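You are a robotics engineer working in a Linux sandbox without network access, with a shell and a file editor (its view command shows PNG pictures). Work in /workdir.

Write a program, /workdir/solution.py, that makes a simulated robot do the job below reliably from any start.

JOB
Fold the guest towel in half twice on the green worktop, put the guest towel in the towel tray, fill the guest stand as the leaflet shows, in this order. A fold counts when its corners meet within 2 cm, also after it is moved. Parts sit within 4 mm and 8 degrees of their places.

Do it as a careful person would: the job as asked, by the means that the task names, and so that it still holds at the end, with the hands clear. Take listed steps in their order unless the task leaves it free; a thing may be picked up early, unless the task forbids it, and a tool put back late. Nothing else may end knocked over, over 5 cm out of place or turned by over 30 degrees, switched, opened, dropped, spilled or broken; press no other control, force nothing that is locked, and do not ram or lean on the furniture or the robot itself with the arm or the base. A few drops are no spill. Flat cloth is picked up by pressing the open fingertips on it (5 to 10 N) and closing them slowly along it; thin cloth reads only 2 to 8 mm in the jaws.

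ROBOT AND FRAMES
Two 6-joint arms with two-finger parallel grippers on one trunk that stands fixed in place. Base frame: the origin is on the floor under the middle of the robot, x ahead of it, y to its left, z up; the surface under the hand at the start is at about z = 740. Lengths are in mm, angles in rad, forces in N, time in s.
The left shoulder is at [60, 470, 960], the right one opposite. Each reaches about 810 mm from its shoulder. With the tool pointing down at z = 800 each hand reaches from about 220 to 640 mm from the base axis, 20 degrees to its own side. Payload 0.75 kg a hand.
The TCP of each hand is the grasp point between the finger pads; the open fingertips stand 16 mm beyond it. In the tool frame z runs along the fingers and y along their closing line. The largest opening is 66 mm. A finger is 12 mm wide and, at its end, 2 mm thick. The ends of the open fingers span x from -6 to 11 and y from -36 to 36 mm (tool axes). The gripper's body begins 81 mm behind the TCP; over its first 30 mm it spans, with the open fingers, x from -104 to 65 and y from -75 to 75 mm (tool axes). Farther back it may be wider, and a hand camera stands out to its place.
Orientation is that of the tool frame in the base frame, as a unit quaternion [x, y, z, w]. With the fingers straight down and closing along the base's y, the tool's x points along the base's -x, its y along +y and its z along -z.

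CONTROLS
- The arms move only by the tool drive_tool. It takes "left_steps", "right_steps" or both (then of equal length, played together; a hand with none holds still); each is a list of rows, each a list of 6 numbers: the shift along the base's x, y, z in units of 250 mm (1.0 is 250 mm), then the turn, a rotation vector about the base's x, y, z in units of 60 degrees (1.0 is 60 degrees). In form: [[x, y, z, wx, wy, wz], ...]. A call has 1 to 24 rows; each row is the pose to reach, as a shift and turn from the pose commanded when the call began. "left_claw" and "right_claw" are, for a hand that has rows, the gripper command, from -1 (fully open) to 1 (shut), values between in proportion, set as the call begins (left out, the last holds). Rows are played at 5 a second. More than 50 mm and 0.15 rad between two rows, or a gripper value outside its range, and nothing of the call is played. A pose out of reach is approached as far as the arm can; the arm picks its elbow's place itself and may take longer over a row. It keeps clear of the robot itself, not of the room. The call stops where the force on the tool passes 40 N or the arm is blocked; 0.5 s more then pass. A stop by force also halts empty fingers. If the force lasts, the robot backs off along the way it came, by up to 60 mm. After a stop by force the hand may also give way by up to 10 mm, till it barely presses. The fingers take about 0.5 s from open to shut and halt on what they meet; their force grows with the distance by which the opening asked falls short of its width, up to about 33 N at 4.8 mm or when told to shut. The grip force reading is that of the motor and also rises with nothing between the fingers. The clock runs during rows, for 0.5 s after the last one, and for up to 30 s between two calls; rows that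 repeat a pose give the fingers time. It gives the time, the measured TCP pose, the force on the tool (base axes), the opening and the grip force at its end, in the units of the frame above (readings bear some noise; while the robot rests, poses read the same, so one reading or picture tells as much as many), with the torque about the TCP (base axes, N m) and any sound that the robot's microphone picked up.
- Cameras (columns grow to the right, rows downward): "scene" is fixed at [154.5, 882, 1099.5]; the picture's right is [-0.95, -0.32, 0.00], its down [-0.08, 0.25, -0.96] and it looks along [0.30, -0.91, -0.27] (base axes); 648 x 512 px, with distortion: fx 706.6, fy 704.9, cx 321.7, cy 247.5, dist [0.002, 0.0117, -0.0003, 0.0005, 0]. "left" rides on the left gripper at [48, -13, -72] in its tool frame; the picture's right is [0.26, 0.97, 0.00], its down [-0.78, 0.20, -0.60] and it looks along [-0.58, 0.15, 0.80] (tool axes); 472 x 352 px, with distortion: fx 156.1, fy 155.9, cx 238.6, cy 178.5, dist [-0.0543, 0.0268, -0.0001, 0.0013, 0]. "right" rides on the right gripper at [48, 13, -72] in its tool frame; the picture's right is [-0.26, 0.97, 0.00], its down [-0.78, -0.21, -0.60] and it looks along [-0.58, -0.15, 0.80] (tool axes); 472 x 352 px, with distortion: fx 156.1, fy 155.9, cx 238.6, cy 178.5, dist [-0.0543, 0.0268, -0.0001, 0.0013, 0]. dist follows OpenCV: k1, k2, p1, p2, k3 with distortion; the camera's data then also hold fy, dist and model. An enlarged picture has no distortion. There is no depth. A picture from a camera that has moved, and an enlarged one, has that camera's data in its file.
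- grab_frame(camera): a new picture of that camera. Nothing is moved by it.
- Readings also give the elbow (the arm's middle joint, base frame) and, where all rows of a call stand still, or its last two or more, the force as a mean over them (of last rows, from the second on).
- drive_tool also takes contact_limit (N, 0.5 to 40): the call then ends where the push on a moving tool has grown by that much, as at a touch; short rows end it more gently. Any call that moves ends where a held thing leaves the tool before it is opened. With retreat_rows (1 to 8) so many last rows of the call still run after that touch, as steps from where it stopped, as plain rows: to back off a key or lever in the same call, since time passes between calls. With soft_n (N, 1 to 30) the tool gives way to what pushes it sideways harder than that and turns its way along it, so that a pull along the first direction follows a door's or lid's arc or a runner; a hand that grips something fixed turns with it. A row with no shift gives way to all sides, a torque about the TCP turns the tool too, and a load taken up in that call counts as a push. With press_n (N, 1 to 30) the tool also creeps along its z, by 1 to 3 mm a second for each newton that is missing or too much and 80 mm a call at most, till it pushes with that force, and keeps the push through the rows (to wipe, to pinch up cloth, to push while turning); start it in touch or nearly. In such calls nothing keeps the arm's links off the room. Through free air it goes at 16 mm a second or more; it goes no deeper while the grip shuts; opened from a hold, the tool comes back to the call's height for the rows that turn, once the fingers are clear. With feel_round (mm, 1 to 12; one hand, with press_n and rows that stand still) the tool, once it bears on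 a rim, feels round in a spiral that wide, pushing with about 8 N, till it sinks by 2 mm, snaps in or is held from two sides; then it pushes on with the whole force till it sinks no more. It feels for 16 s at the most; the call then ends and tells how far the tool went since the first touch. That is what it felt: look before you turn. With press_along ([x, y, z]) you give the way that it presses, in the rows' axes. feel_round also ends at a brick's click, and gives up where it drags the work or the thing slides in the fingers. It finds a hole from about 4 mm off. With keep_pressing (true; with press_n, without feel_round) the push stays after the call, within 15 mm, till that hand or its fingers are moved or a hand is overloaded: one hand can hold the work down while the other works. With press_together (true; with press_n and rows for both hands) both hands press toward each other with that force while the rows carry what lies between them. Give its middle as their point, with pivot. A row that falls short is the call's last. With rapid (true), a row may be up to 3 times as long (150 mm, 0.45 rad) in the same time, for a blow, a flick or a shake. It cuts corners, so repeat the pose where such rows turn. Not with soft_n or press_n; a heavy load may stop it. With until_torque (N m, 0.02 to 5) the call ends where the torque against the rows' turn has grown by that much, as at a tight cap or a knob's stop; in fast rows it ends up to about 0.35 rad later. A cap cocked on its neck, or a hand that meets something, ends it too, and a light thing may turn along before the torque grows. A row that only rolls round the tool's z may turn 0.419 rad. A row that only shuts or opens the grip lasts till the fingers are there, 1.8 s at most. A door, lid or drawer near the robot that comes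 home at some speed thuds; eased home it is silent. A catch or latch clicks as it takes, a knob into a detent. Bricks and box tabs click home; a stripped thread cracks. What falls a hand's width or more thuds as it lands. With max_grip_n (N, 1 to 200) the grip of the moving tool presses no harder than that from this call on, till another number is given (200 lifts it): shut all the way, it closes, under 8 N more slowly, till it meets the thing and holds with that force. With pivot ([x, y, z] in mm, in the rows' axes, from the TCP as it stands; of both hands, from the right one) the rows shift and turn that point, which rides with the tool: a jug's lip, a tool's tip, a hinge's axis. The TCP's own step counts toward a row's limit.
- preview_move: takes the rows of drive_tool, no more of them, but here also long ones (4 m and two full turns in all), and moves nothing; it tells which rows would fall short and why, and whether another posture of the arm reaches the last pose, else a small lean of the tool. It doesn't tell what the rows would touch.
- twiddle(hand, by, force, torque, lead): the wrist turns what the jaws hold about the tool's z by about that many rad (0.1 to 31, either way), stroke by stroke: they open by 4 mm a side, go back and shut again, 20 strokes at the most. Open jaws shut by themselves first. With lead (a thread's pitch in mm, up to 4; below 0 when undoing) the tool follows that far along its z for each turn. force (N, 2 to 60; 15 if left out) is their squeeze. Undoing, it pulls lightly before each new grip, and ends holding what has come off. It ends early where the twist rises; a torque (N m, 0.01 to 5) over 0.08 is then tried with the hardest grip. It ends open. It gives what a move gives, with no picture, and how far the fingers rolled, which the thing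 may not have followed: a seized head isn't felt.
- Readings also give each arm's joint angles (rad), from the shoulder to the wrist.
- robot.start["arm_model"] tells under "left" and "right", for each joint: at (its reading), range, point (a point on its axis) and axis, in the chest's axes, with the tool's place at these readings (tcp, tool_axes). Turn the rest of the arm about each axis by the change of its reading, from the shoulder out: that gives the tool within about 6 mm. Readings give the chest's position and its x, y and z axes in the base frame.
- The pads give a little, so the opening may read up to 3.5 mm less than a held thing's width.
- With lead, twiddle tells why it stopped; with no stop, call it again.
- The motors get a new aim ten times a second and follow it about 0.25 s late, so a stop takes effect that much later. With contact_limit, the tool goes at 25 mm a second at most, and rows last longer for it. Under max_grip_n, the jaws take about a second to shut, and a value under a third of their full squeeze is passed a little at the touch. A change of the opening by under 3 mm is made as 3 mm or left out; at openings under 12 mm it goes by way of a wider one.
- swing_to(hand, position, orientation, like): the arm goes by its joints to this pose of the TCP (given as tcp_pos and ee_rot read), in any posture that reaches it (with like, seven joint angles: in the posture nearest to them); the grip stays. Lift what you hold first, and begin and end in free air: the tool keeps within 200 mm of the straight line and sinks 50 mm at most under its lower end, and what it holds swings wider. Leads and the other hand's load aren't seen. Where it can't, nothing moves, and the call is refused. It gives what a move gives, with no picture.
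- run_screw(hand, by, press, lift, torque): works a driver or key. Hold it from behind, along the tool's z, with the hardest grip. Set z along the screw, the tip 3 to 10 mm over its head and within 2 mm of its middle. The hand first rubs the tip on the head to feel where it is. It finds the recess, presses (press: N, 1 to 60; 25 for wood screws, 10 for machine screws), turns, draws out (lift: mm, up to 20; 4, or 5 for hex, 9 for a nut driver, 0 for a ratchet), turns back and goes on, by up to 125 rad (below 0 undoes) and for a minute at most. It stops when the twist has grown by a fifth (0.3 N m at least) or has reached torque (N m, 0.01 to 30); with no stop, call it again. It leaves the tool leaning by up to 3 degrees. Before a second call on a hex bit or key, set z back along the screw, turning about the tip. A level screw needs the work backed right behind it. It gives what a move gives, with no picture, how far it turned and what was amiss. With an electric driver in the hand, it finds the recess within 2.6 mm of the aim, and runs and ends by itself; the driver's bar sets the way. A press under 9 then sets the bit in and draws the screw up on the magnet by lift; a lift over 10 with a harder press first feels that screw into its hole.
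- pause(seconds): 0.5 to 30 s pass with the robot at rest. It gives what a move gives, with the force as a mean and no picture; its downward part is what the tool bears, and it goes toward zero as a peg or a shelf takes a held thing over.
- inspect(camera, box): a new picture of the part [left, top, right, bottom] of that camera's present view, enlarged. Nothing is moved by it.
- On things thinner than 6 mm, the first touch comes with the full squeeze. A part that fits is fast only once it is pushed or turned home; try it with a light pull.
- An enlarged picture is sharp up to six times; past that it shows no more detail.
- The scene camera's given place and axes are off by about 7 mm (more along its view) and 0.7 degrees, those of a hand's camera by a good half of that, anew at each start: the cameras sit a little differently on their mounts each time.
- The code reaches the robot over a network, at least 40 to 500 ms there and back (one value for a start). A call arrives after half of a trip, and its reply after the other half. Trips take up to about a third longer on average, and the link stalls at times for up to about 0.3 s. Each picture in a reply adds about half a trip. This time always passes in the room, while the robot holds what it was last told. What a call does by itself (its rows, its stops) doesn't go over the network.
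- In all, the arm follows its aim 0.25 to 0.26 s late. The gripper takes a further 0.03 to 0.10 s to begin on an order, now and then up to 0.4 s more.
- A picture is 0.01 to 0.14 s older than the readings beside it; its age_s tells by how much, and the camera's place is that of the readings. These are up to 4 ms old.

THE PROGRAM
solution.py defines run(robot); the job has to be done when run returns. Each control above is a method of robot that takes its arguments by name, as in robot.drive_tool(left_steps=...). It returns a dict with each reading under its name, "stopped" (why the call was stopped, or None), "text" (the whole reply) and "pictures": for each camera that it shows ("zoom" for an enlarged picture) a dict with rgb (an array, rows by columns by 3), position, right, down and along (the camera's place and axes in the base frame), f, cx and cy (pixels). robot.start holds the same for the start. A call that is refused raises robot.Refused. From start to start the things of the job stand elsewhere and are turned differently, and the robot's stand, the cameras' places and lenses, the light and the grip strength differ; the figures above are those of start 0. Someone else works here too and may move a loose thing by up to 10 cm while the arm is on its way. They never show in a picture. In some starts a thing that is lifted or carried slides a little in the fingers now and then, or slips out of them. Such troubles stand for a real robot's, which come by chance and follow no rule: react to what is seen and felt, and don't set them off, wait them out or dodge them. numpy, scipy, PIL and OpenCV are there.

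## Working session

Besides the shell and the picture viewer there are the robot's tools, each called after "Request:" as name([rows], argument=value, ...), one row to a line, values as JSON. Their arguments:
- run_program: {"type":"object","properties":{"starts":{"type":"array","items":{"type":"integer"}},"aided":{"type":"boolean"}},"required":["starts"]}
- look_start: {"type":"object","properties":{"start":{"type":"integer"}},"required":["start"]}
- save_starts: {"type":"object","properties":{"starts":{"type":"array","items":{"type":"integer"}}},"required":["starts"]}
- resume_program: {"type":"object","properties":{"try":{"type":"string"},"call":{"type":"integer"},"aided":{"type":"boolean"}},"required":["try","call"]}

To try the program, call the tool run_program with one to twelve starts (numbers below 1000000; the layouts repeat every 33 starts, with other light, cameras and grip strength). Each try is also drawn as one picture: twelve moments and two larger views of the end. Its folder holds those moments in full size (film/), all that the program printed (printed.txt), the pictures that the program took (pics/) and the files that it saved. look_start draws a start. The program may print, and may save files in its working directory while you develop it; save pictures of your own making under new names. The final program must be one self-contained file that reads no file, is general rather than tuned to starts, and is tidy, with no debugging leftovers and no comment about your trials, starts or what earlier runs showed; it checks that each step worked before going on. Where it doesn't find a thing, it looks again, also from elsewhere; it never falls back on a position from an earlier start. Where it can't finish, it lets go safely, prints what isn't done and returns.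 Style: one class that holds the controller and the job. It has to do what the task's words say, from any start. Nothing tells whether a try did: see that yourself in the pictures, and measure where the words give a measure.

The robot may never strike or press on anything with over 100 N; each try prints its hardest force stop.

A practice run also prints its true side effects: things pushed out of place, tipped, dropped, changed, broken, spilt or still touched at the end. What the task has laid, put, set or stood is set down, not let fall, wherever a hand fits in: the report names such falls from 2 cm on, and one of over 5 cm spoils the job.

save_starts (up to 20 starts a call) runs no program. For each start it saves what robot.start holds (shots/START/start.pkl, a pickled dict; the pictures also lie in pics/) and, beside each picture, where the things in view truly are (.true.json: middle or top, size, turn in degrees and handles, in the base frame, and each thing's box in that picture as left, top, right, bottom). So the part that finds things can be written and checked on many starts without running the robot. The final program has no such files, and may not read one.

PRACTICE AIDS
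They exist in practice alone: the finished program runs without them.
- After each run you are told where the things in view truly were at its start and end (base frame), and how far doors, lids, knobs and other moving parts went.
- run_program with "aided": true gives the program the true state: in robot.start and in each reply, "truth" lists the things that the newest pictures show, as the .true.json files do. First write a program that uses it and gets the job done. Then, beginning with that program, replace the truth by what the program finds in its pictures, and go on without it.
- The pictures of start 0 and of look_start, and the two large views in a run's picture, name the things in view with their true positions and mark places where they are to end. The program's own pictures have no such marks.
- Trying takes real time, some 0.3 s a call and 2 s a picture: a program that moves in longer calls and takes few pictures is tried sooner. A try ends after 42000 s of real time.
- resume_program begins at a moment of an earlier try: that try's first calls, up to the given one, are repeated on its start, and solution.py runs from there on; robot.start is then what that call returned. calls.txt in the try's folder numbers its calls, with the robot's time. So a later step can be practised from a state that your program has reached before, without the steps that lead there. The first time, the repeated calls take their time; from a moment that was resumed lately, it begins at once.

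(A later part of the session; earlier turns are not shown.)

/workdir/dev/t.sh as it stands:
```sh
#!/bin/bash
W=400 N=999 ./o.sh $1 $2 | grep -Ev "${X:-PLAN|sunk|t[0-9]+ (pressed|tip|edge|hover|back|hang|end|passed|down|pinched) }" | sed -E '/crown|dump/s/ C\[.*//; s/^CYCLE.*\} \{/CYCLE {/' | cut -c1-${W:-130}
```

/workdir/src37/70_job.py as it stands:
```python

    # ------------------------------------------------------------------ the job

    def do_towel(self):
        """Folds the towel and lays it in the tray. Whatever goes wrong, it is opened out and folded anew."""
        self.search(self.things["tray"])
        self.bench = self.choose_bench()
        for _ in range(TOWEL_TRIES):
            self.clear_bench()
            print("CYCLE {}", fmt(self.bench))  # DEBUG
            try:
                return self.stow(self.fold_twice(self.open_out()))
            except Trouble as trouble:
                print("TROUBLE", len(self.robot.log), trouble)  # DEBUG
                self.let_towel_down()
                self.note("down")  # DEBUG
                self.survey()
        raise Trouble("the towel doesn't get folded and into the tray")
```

Request:
run_program(starts=[48,58,56,63,64,78], aided=true)

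```text
start 48: the program ran to its end; ended at 727 s after 497 calls; force stops 0; side effects: none; picture: runs/060_start48/film.png
truly, at the start (base frame, mm): guest towel middle [465.0, -126.0, 761.0], its own corners [[384.0, -141.0, 743.0], [479.0, -196.0, 744.0], [592.0, -187.0, 743.0], [387.0, -112.0, 786.0]], 26% lying open; green worktop top [552.0, -39.0, 740.0], turned -87.0 degrees; towel tray top [513.0, -457.0, 744.0], turned -116.0 degrees; cotton pot middle [281.0, 520.0, 761.0], turned -73.0 degrees; guest tumbler middle [374.0, 479.0, 776.0], turned -99.0 degrees; wrapped guest soap middle [444.0, 63.0, 754.0], turned 85.0 degrees; blue miniature middle [261.0, 110.0, 777.0], turned 145.0 degrees; yellow miniature middle [496.0, 485.0, 777.0], turned -25.0 degrees; red miniature middle [283.0, 169.0, 777.0], turned 124.0 degrees; purple miniature middle [272.0, 342.0, 777.0], turned -156.0 degrees; pot lid middle [271.0, 249.0, 747.0], turned 38.0 degrees; tumbler cover middle [338.0, 51.0, 747.0], turned -78.0 degrees; guest stand middle [473.0, 302.0, 751.0], turned -87.0 degrees; leaflet middle [713.0, 290.0, 873.0], turned -72.0 degrees
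truly, at the end (base frame, mm): guest towel middle [428.0, -16.0, 753.0], its own corners [[362.0, -120.0, 753.0], [366.0, -109.0, 749.0], [365.0, -106.0, 743.0], [369.0, -109.0, 769.0]], 27% lying open; green worktop top [552.0, -39.0, 740.0], turned -87.0 degrees; towel tray top [513.0, -457.0, 744.0], turned -116.0 degrees; cotton pot middle [281.0, 520.0, 761.0], turned -73.0 degrees; guest tumbler middle [374.0, 479.0, 776.0], turned -99.0 degrees; wrapped guest soap middle [409.0, 568.0, 754.0], turned 93.0 degrees; blue miniature middle [358.0, 233.0, 777.0], turned -146.0 degrees; yellow miniature middle [496.0, 485.0, 777.0], turned -25.0 degrees; red miniature middle [283.0, 169.0, 777.0], turned 124.0 degrees; purple miniature middle [272.0, 342.0, 777.0], turned -156.0 degrees; pot lid middle [271.0, 249.0, 747.0], turned 38.0 degrees; tumbler cover middle [294.0, 424.0, 747.0], turned -20.0 degrees; guest stand middle [473.0, 302.0, 751.0], turned -87.0 degrees; towel tray middle [513.0, -457.0, 752.0], turned -116.0 degrees

start 58: the program ran to its end; ended at 719 s after 524 calls; force stops 0; side effects: none; picture: runs/060_start58/film.png
truly, at the start (base frame, mm): guest towel middle [480.0, -81.0, 764.0], its own corners [[397.0, -101.0, 743.0], [499.0, -141.0, 743.0], [623.0, -107.0, 743.0], [404.0, -84.0, 795.0]], 23% lying open; towel tray top [421.0, -457.0, 744.0], turned -91.0 degrees; cotton pot middle [244.0, 321.0, 761.0], turned 43.0 degrees; guest tumbler middle [296.0, 563.0, 776.0], turned -121.0 degrees; wrapped guest soap middle [509.0, 53.0, 754.0], turned 124.0 degrees; blue miniature middle [507.0, 186.0, 777.0], turned 52.0 degrees; yellow miniature middle [319.0, 205.0, 777.0], turned -42.0 degrees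; red miniature middle [320.0, 348.0, 777.0], turned -178.0 degrees; purple miniature middle [373.0, 207.0, 777.0], turned 111.0 degrees; pot lid middle [456.0, 506.0, 747.0], turned 162.0 degrees; tumbler cover middle [371.0, 98.0, 747.0], turned 11.0 degrees; guest stand middle [502.0, 330.0, 751.0], turned -87.0 degrees; towel tray middle [421.0, -457.0, 752.0], turned -91.0 degrees; leaflet middle [749.0, 191.0, 873.0], turned -101.0 degrees
truly, at the end (base frame, mm): guest towel middle [453.0, -9.0, 753.0], its own corners [[400.0, -111.0, 747.0], [397.0, -117.0, 754.0], [409.0, -107.0, 761.0], [394.0, -101.0, 743.0]], 28% lying open; green worktop top [581.0, -11.0, 740.0], turned -87.0 degrees; towel tray top [421.0, -457.0, 744.0], turned -91.0 degrees; cotton pot middle [244.0, 321.0, 761.0], turned 43.0 degrees; guest tumbler middle [296.0, 563.0, 776.0], turned -121.0 degrees; wrapped guest soap middle [633.0, 410.0, 754.0], turned 93.0 degrees; blue miniature middle [339.0, 284.0, 777.0], turned 51.0 degrees; yellow miniature middle [319.0, 205.0, 777.0], turned -42.0 degrees; red miniature middle [320.0, 348.0, 777.0], turned -178.0 degrees; purple miniature middle [373.0, 207.0, 777.0], turned 111.0 degrees; pot lid middle [456.0, 506.0, 747.0], turned 162.0 degrees; tumbler cover middle [550.0, 153.0, 747.0], turned 28.0 degrees; towel tray middle [421.0, -457.0, 752.0], turned -91.0 degrees; guest stand middle [502.0, 330.0, 751.0], turned -87.0 degrees

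start 56: the program ran to its end; ended at 683 s after 477 calls; force stops 0; side effects: none; picture: runs/060_start56/film.png
truly, at the start (base frame, mm): guest towel middle [444.0, -161.0, 764.0], its own corners [[362.0, -134.0, 743.0], [428.0, -222.0, 743.0], [550.0, -260.0, 743.0], [375.0, -118.0, 787.0]], 23% lying open; green worktop top [583.0, -62.0, 740.0], turned -90.0 degrees; towel tray top [451.0, -480.0, 744.0], turned -59.0 degrees; cotton pot middle [447.0, 467.0, 761.0], turned -105.0 degrees; guest tumbler middle [285.0, 275.0, 776.0], turned 76.0 degrees; wrapped guest soap middle [439.0, 62.0, 754.0], turned -52.0 degrees; blue miniature middle [481.0, 125.0, 777.0], turned -104.0 degrees; yellow miniature middle [617.0, 145.0, 777.0], turned -107.0 degrees; red miniature middle [584.0, 84.0, 777.0], turned 73.0 degrees; purple miniature middle [347.0, 320.0, 777.0], turned 98.0 degrees; pot lid middle [357.0, 171.0, 747.0], turned -113.0 degrees; tumbler cover middle [343.0, 3.0, 747.0], turned 16.0 degrees; guest stand middle [525.0, 284.0, 751.0], turned -90.0 degrees
truly, at the end (base frame, mm): guest towel middle [450.0, -17.0, 752.0], its own corners [[386.0, -118.0, 756.0], [394.0, -119.0, 749.0], [394.0, -117.0, 743.0], [389.0, -107.0, 763.0]], 27% lying open; green worktop top [583.0, -62.0, 740.0], turned -90.0 degrees; towel tray top [451.0, -480.0, 744.0], turned -59.0 degrees; cotton pot middle [447.0, 467.0, 761.0], turned -105.0 degrees; wrapped guest soap middle [314.0, 395.0, 754.0], turned -90.0 degrees; yellow miniature middle [617.0, 145.0, 777.0], turned -107.0 degrees; red miniature middle [603.0, 440.0, 777.0], turned 96.0 degrees; purple miniature middle [347.0, 320.0, 777.0], turned 98.0 degrees;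 pot lid middle [357.0, 171.0, 747.0], turned -113.0 degrees; tumbler cover middle [363.0, 504.0, 747.0], turned 82.0 degrees; towel tray middle [451.0, -480.0, 752.0], turned -59.0 degrees; guest stand middle [525.0, 284.0, 751.0], turned -90.0 degrees

start 63: the program ran to its end; ended at 733 s after 503 calls; force stops 0; side effects: none; picture: runs/060_start63/film.png
truly, at the start (base frame, mm): guest towel middle [491.0, -161.0, 765.0], its own corners [[405.0, -172.0, 743.0], [499.0, -225.0, 743.0], [629.0, -200.0, 743.0], [415.0, -169.0, 800.0]], 23% lying open; green worktop top [591.0, -87.0, 740.0], turned -83.0 degrees; towel tray top [558.0, -392.0, 744.0], turned -101.0 degrees; cotton pot middle [327.0, 422.0, 761.0], turned 61.0 degrees; guest tumbler middle [273.0, 120.0, 776.0], turned 103.0 degrees; wrapped guest soap middle [469.0, 446.0, 754.0], turned 82.0 degrees; blue miniature middle [264.0, 344.0, 777.0], turned 14.0 degrees; yellow miniature middle [312.0, 55.0, 777.0], turned 124.0 degrees; red miniature middle [548.0, -23.0, 777.0], turned 139.0 degrees; purple miniature middle [324.0, 188.0, 777.0], turned -102.0 degrees; pot lid middle [441.0, 59.0, 747.0], turned -53.0 degrees; tumbler cover middle [324.0, 266.0, 747.0], turned 107.0 degrees; guest stand middle [490.0, 249.0, 751.0], turned -83.0 degrees; leaflet middle [699.0, 232.0, 873.0], turned -78.0 degrees
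truly, at the end (base frame, mm): guest towel middle [434.0, -26.0, 752.0], its own corners [[393.0, -128.0, 760.0], [373.0, -114.0, 743.0], [374.0, -125.0, 747.0], [379.0, -138.0, 745.0]], 28% lying open; green worktop top [591.0, -87.0, 740.0], turned -83.0 degrees; towel tray top [558.0, -392.0, 744.0], turned -101.0 degrees; guest tumbler middle [324.0, 512.0, 776.0], turned 124.0 degrees; wrapped guest soap middle [469.0, 446.0, 754.0], turned 82.0 degrees; yellow miniature middle [360.0, 351.0, 777.0], turned 126.0 degrees; red miniature middle [535.0, 499.0, 777.0], turned -127.0 degrees; purple miniature middle [324.0, 188.0, 777.0], turned -102.0 degrees; pot lid middle [420.0, 529.0, 747.0], turned 94.0 degrees; tumbler cover middle [324.0, 266.0, 747.0], turned 107.0 degrees; towel tray middle [558.0, -392.0, 752.0], turned -101.0 degrees; guest stand middle [490.0, 249.0, 751.0], turned -83.0 degrees

start 64: the program ran to its end; ended at 646 s after 387 calls; force stops 0; side effects: none; picture: runs/060_start64/film.png
truly, at the start (base frame, mm): guest towel middle [423.0, -21.0, 763.0], its own corners [[337.0, 0.0, 743.0], [411.0, -87.0, 743.0], [535.0, -116.0, 743.0], [349.0, 15.0, 778.0]], 24% lying open; green worktop top [578.0, -13.0, 740.0], turned -95.0 degrees; towel tray top [406.0, -411.0, 744.0], turned -126.0 degrees; cotton pot middle [300.0, 276.0, 761.0], turned -175.0 degrees; guest tumbler middle [410.0, 150.0, 776.0], turned 16.0 degrees; wrapped guest soap middle [489.0, 76.0, 754.0], turned 20.0 degrees; blue miniature middle [279.0, 130.0, 777.0], turned -137.0 degrees; yellow miniature middle [542.0, 488.0, 777.0], turned -25.0 degrees; red miniature middle [554.0, 50.0, 777.0], turned 131.0 degrees; purple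 miniature middle [376.0, 390.0, 777.0], turned 89.0 degrees; pot lid middle [417.0, 583.0, 747.0], turned 111.0 degrees; tumbler cover middle [428.0, 272.0, 747.0], turned -99.0 degrees; guest stand middle [545.0, 336.0, 751.0], turned -95.0 degrees; leaflet middle [724.0, 287.0, 873.0], turned -97.0 degrees
truly, at the end (base frame, mm): guest towel middle [443.0, -38.0, 753.0], its own corners [[573.0, -18.0, 763.0], [516.0, 53.0, 743.0], [325.0, -51.0, 743.0], [480.0, -187.0, 743.0]], 41% lying open; green worktop top [578.0, -13.0, 740.0], turned -95.0 degrees; towel tray top [406.0, -411.0, 744.0], turned -126.0 degrees; cotton pot middle [300.0, 276.0, 761.0], turned -175.0 degrees; guest tumbler middle [299.0, 368.0, 776.0], turned 70.0 degrees; wrapped guest soap middle [444.0, 494.0, 754.0], turned 85.0 degrees; blue miniature middle [331.0, 205.0, 777.0], turned -124.0 degrees; yellow miniature middle [542.0, 488.0, 777.0], turned -25.0 degrees; red miniature middle [314.0, 447.0, 777.0], turned 108.0 degrees; purple miniature middle [376.0, 390.0, 777.0], turned 89.0 degrees; pot lid middle [417.0, 583.0, 747.0], turned 111.0 degrees; tumbler cover middle [428.0, 272.0, 747.0], turned -99.0 degrees; towel tray middle [406.0, -411.0, 752.0], turned -126.0 degrees; guest stand middle [545.0, 336.0, 751.0], turned -95.0 degrees

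start 78: the program ran to its end; ended at 1070 s after 773 calls; force stops 0; side effects: none; picture: runs/060_start78/film.png
truly, at the start (base frame, mm): guest towel middle [522.0, -143.0, 764.0], its own corners [[445.0, -191.0, 743.0], [547.0, -199.0, 743.0], [674.0, -144.0, 743.0], [441.0, -168.0, 782.0]], 23% lying open; green worktop top [618.0, -61.0, 740.0], turned -86.0 degrees; towel tray top [570.0, -503.0, 744.0], turned -91.0 degrees; cotton pot middle [407.0, 178.0, 761.0], turned 84.0 degrees; guest tumbler middle [348.0, 439.0, 776.0], turned 110.0 degrees; wrapped guest soap middle [516.0, -10.0, 754.0], turned -125.0 degrees; blue miniature middle [521.0, 139.0, 777.0], turned -39.0 degrees; yellow miniature middle [358.0, 352.0, 777.0], turned -67.0 degrees; red miniature middle [517.0, 63.0, 777.0], turned -172.0 degrees; purple miniature middle [313.0, 272.0, 777.0], turned -44.0 degrees; pot lid middle [357.0, 53.0, 747.0], turned 145.0 degrees; tumbler cover middle [398.0, 273.0, 747.0], turned 10.0 degrees; guest stand middle [534.0, 279.0, 751.0], turned -86.0 degrees
truly, at the end (base frame, mm): guest towel middle [462.0, -5.0, 752.0], its own corners [[415.0, -112.0, 748.0], [412.0, -114.0, 757.0], [411.0, -100.0, 766.0], [412.0, -107.0, 743.0]], 27% lying open; green worktop top [618.0, -61.0, 740.0], turned -86.0 degrees; towel tray top [570.0, -503.0, 744.0], turned -91.0 degrees; cotton pot middle [547.0, 449.0, 761.0], turned 133.0 degrees; guest tumbler middle [348.0, 439.0, 776.0], turned 110.0 degrees; wrapped guest soap middle [609.0, 513.0, 754.0], turned -86.0 degrees; blue miniature middle [451.0, 432.0, 777.0], turned 14.0 degrees; yellow miniature middle [358.0, 352.0, 777.0], turned -67.0 degrees; red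 miniature middle [325.0, 207.0, 777.0], turned 174.0 degrees; purple miniature middle [313.0, 272.0, 777.0], turned -44.0 degrees; pot lid middle [451.0, 511.0, 747.0], turned 159.0 degrees; tumbler cover middle [398.0, 273.0, 747.0], turned 10.0 degrees; guest stand middle [534.0, 279.0, 751.0], turned -86.0 degrees; towel tray middle [570.0, -503.0, 752.0], turned -91.0 degrees
```

```bash
cd /workdir/dev; ./tt.sh 60 | grep -v '^ *PLAN\|sunk\|^ *$' | cut -c1-420; python3 fs.py 60
```

```text
060_start48
  408 447 cr@128 [206, 349, 468] dump@150 sh@188 [202,300] e14 sh@224 [206,152] e18 
  191 207x 166 241 421 cr@349 [339] 447x 432 cr@400 [207, 355] dump@422 sh@458 [199,297] e17 STOP@471slipr sh@495 [208,142] e14 
060_start56
  386 444 cr@153 [206, 378, 503] S@170 dump@176 !176 the towel's hem doesn't lie flat 
  333 434 cr@249 [221, 339] dump@272 sh@309 [196,321] e16 !309 the towel's corners don't meet 
  290 425 cr@378 [315, 196] dump@402 sh@438 [203,285] e8 STOP@451slipr sh@475 [206,140] e13 
060_start58
  419 432 cr@127 [363, 195] dump@151 sh@187 [203,296] e12 sh@222 [207,144] e13 
  199 185 285 415 cr@330 [168] dump@354 !354 the towel's hem doesn't lie flat 
  371 405 cr@426 [344, 181] S@442 dump@448 sh@485 [203,304] e16 sh@522 [208,144] e16 
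060_start63
  375 410 cr@153 [215, 324] dump@175 S@202 S@203 S@207 sh@214 [201,295] e8 sh@250 [207,143] e16 
  176 148 255 260 265 431 cr@405 [191, 344] dump@427 sh@465 [204,297] e13 STOP@477slipr sh@501 [207,151] e24 
060_start64
  402 471x 421 cr@163 [222, 339] S@179 dump@185 sh@222 [203,298] e10 STOP@235slipr sh@259 [211,141] e15 
  201 354 431x 426 cr@356 [321, 184] !368 the towel slipped out 
060_start78
  376 422 cr@169 [214, 317] dump@191 sh@226 [201,295] e17 STOP@238slipr sh@262 [209,140] e15 
  200 368 420 cr@342 [182, 347, 459] dump@364 sh@400 [203,295] e10 sh@437 [207,137] e14 
  209 189 264 450 cr@541 [364] 349 389 435x 430 cr@636 [358] 433 cr@673 [336, 192] dump@696 sh@734 [200,311] e12 STOP@747slipr sh@771 [208,139] e13 
60_48:188 [202,300] L[-3,-14,5] R[1,-10,7] | sh:224 [206,152] [[3,-10],[-1,-18],[1,-11]] z18
60_48:458 [199,297] L[4,-17,23] R[-1,-7,6] | sh:495 [208,142] [[0,-3],[-7,-12],[3,-5]] z26
60_56:309 [196,321] L[-6,-5,19] R[16,-4,5]
60_56:438 [203,285] L[-4,-7,5] R[-2,0,9] | sh:475 [206,140] [[-1,-2],[-8,3],[0,11]] z20
60_58:187 [203,296] L[-3,-12,5] R[-1,-7,6] | sh:222 [207,144] [[0,-8],[-4,-12],[2,1]] z20
60_58:485 [203,304] L[-9,-14,2] R[3,-11,7] | sh:522 [208,144] [[1,-12],[-5,-16],[11,-13]] z18
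60_63:214 [201,295] L[1,-8,6] R[-3,-4,6] | sh:250 [207,143] [[-4,-4],[-4,-6],[-2,10]] z20
60_63:465 [204,297] L[-6,-12,5] R[-4,-9,4] | sh:501 [207,151] [[-6,-24],[-4,-11],[11,-21]] z17
60_64:222 [203,298] L[-5,-9,5] R[0,-8,6] | sh:259 [211,141] [[-1,-5],[-5,-3],[0,10]] z20
60_78:226 [201,295] L[-11,-14,2] R[-4,-11,5] | sh:262 [209,140] [[-3,-10],[-5,-7],[9,0]] z18
60_78:400 [203,295] L[-6,-8,14] R[-1,-1,7] | sh:437 [207,137] [[-1,-3],[-2,-14],[3,-9]] z23
60_78:734 [200,311] L[1,-12,6] R[10,-8,8] | sh:771 [208,139] [[0,-5],[-3,-5],[2,7]] z23
fold1 [[-3.9, -11.1, 8.1], [1.3, -6.7, 6.3]] [[4.0, 3.3, 6.5], [5.8, 3.5, 1.3]]
fold2 [[-1.0, -7.8, 4.8], [-4.3, -9.3, 10.5], [3.7, -1.7, 20.3]] [[2.3, 5.9, 1.1], [1.9, 5.8, 2.5], [4.4, 10.4, 2.6]]
```

```bash
cd /workdir; wc -l src/*.py; cat dev/final.sh; cat dev/build.sh; cat src/70_job.py src/90_run.py
```

```text
   217 src/00_head.py
   274 src/10_motion.py
   387 src/20_vision.py
    92 src/30_survey.py
   156 src/40_cloth_vision.py
   263 src/50_parts.py
   519 src/60_towel.py
    66 src/70_job.py
     4 src/90_run.py
  1978 total
#!/bin/bash
cd /workdir; cat src/[0-9]*.py | grep -v '# DEBUG$' > solution.py; python3 -c "import ast;ast.parse(open('/workdir/solution.py').read())"; grep -n 'note(\|debug\|fitted\|robot.log' solution.py
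#!/bin/bash
# build.sh experiment.py [replay upto]
cd /workdir; cat src/[0-8]*.py > dev/job.py
( cat src/[0-8]*.py; echo; echo; cat dev/tl.py dev/$1; echo "
def run(robot):
    import sys; sys.path.insert(0,'/workdir/dev'); import h
    h.harness(robot,exp,${2:+'$2'}${2:+,}$3)" ) > solution.py
python3 -c "import ast;ast.parse(open('/workdir/solution.py').read())"

    # ------------------------------------------------------------------ the job

    def get_ready(self):
        self.calibrate_fingers()
        self.survey()

    def do_towel(self):
        """Opens the towel out, however it lies, folds it twice and lays it in the tray."""
        self.search(self.things["tray"])
        self.bench = self.choose_bench()
        self.clear_bench()
        print("CYCLE {}", fmt(self.bench))  # DEBUG
        self.stow(self.second_fold(self.first_fold(self.open_out())))

    def fill_stand(self):
        """Seats the parts in the leaflet's order, then looks whether they are all still there."""
        parts = [self.things[name] for name in PARTS]
        for thing in parts:
            self.seat_part(thing)
        stand = self.place_of(self.things["stand"])[0]
        hand = "left" if stand[1] > 0 else "right"
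        doubtful = [thing for thing in parts if all(other.seat[0] != thing.name for other in parts)]
        self.rest(OTHER[hand])
        for height, yaw in ((200, 0), (160, 0.7), (160, -0.7)):
            self.travel({hand: self.viewpoint(hand, stand, height, self.outward(hand, stand) + yaw)}, grip={hand: OPEN})
            view = self.look(hand, ["stand"])
            self.reseat()
            doubtful = [thing for thing in doubtful if thing.name not in view.seen and not self.shows(view, thing)]
            print("FINAL", len(self.robot.log), [thing.name for thing in doubtful])  # DEBUG
            if not doubtful:
                return self.rest(*HANDS)
        for thing in doubtful:
            self.unseat(view, thing)
        raise Trouble(f"the {doubtful[0].name} isn't in its place")

    def free_hands(self):
        """Sets down whatever the hands hold, and takes them out of the way."""
        for held in list(self.held.values()):
            self.bring(held.thing, lambda: True, lambda: self.plan_detour(held.thing))
        self.let_towel_down()
        self.rest(*HANDS)

    def persist(self, step, tries):
        """Whether a step could be done. After each mishap it starts over, with free hands and a fresh look round."""
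        for attempt in range(tries):
            try:
                if attempt:
                    self.free_hands()
                    self.survey()
                step()
                return True
            except Trouble as trouble:
                print("TROUBLE", len(self.robot.log), end=" ")  # DEBUG
                print("Mishap:", trouble)
        return False

    def run(self):
        steps = [(self.get_ready, 3, "finding the things"),
                 (self.do_towel, TOWEL_TRIES, "folding the towel and putting it in the tray"),
                 (self.fill_stand, 3, "filling the stand")]
        while steps and self.persist(*steps[0][:2]):
            steps.pop(0)
        if steps:
            self.persist(self.free_hands, 3)
        print("Not done: " + "; ".join(name for _, _, name in steps) if steps else "The job is done.")


def run(robot):
    Job(robot).run()
```

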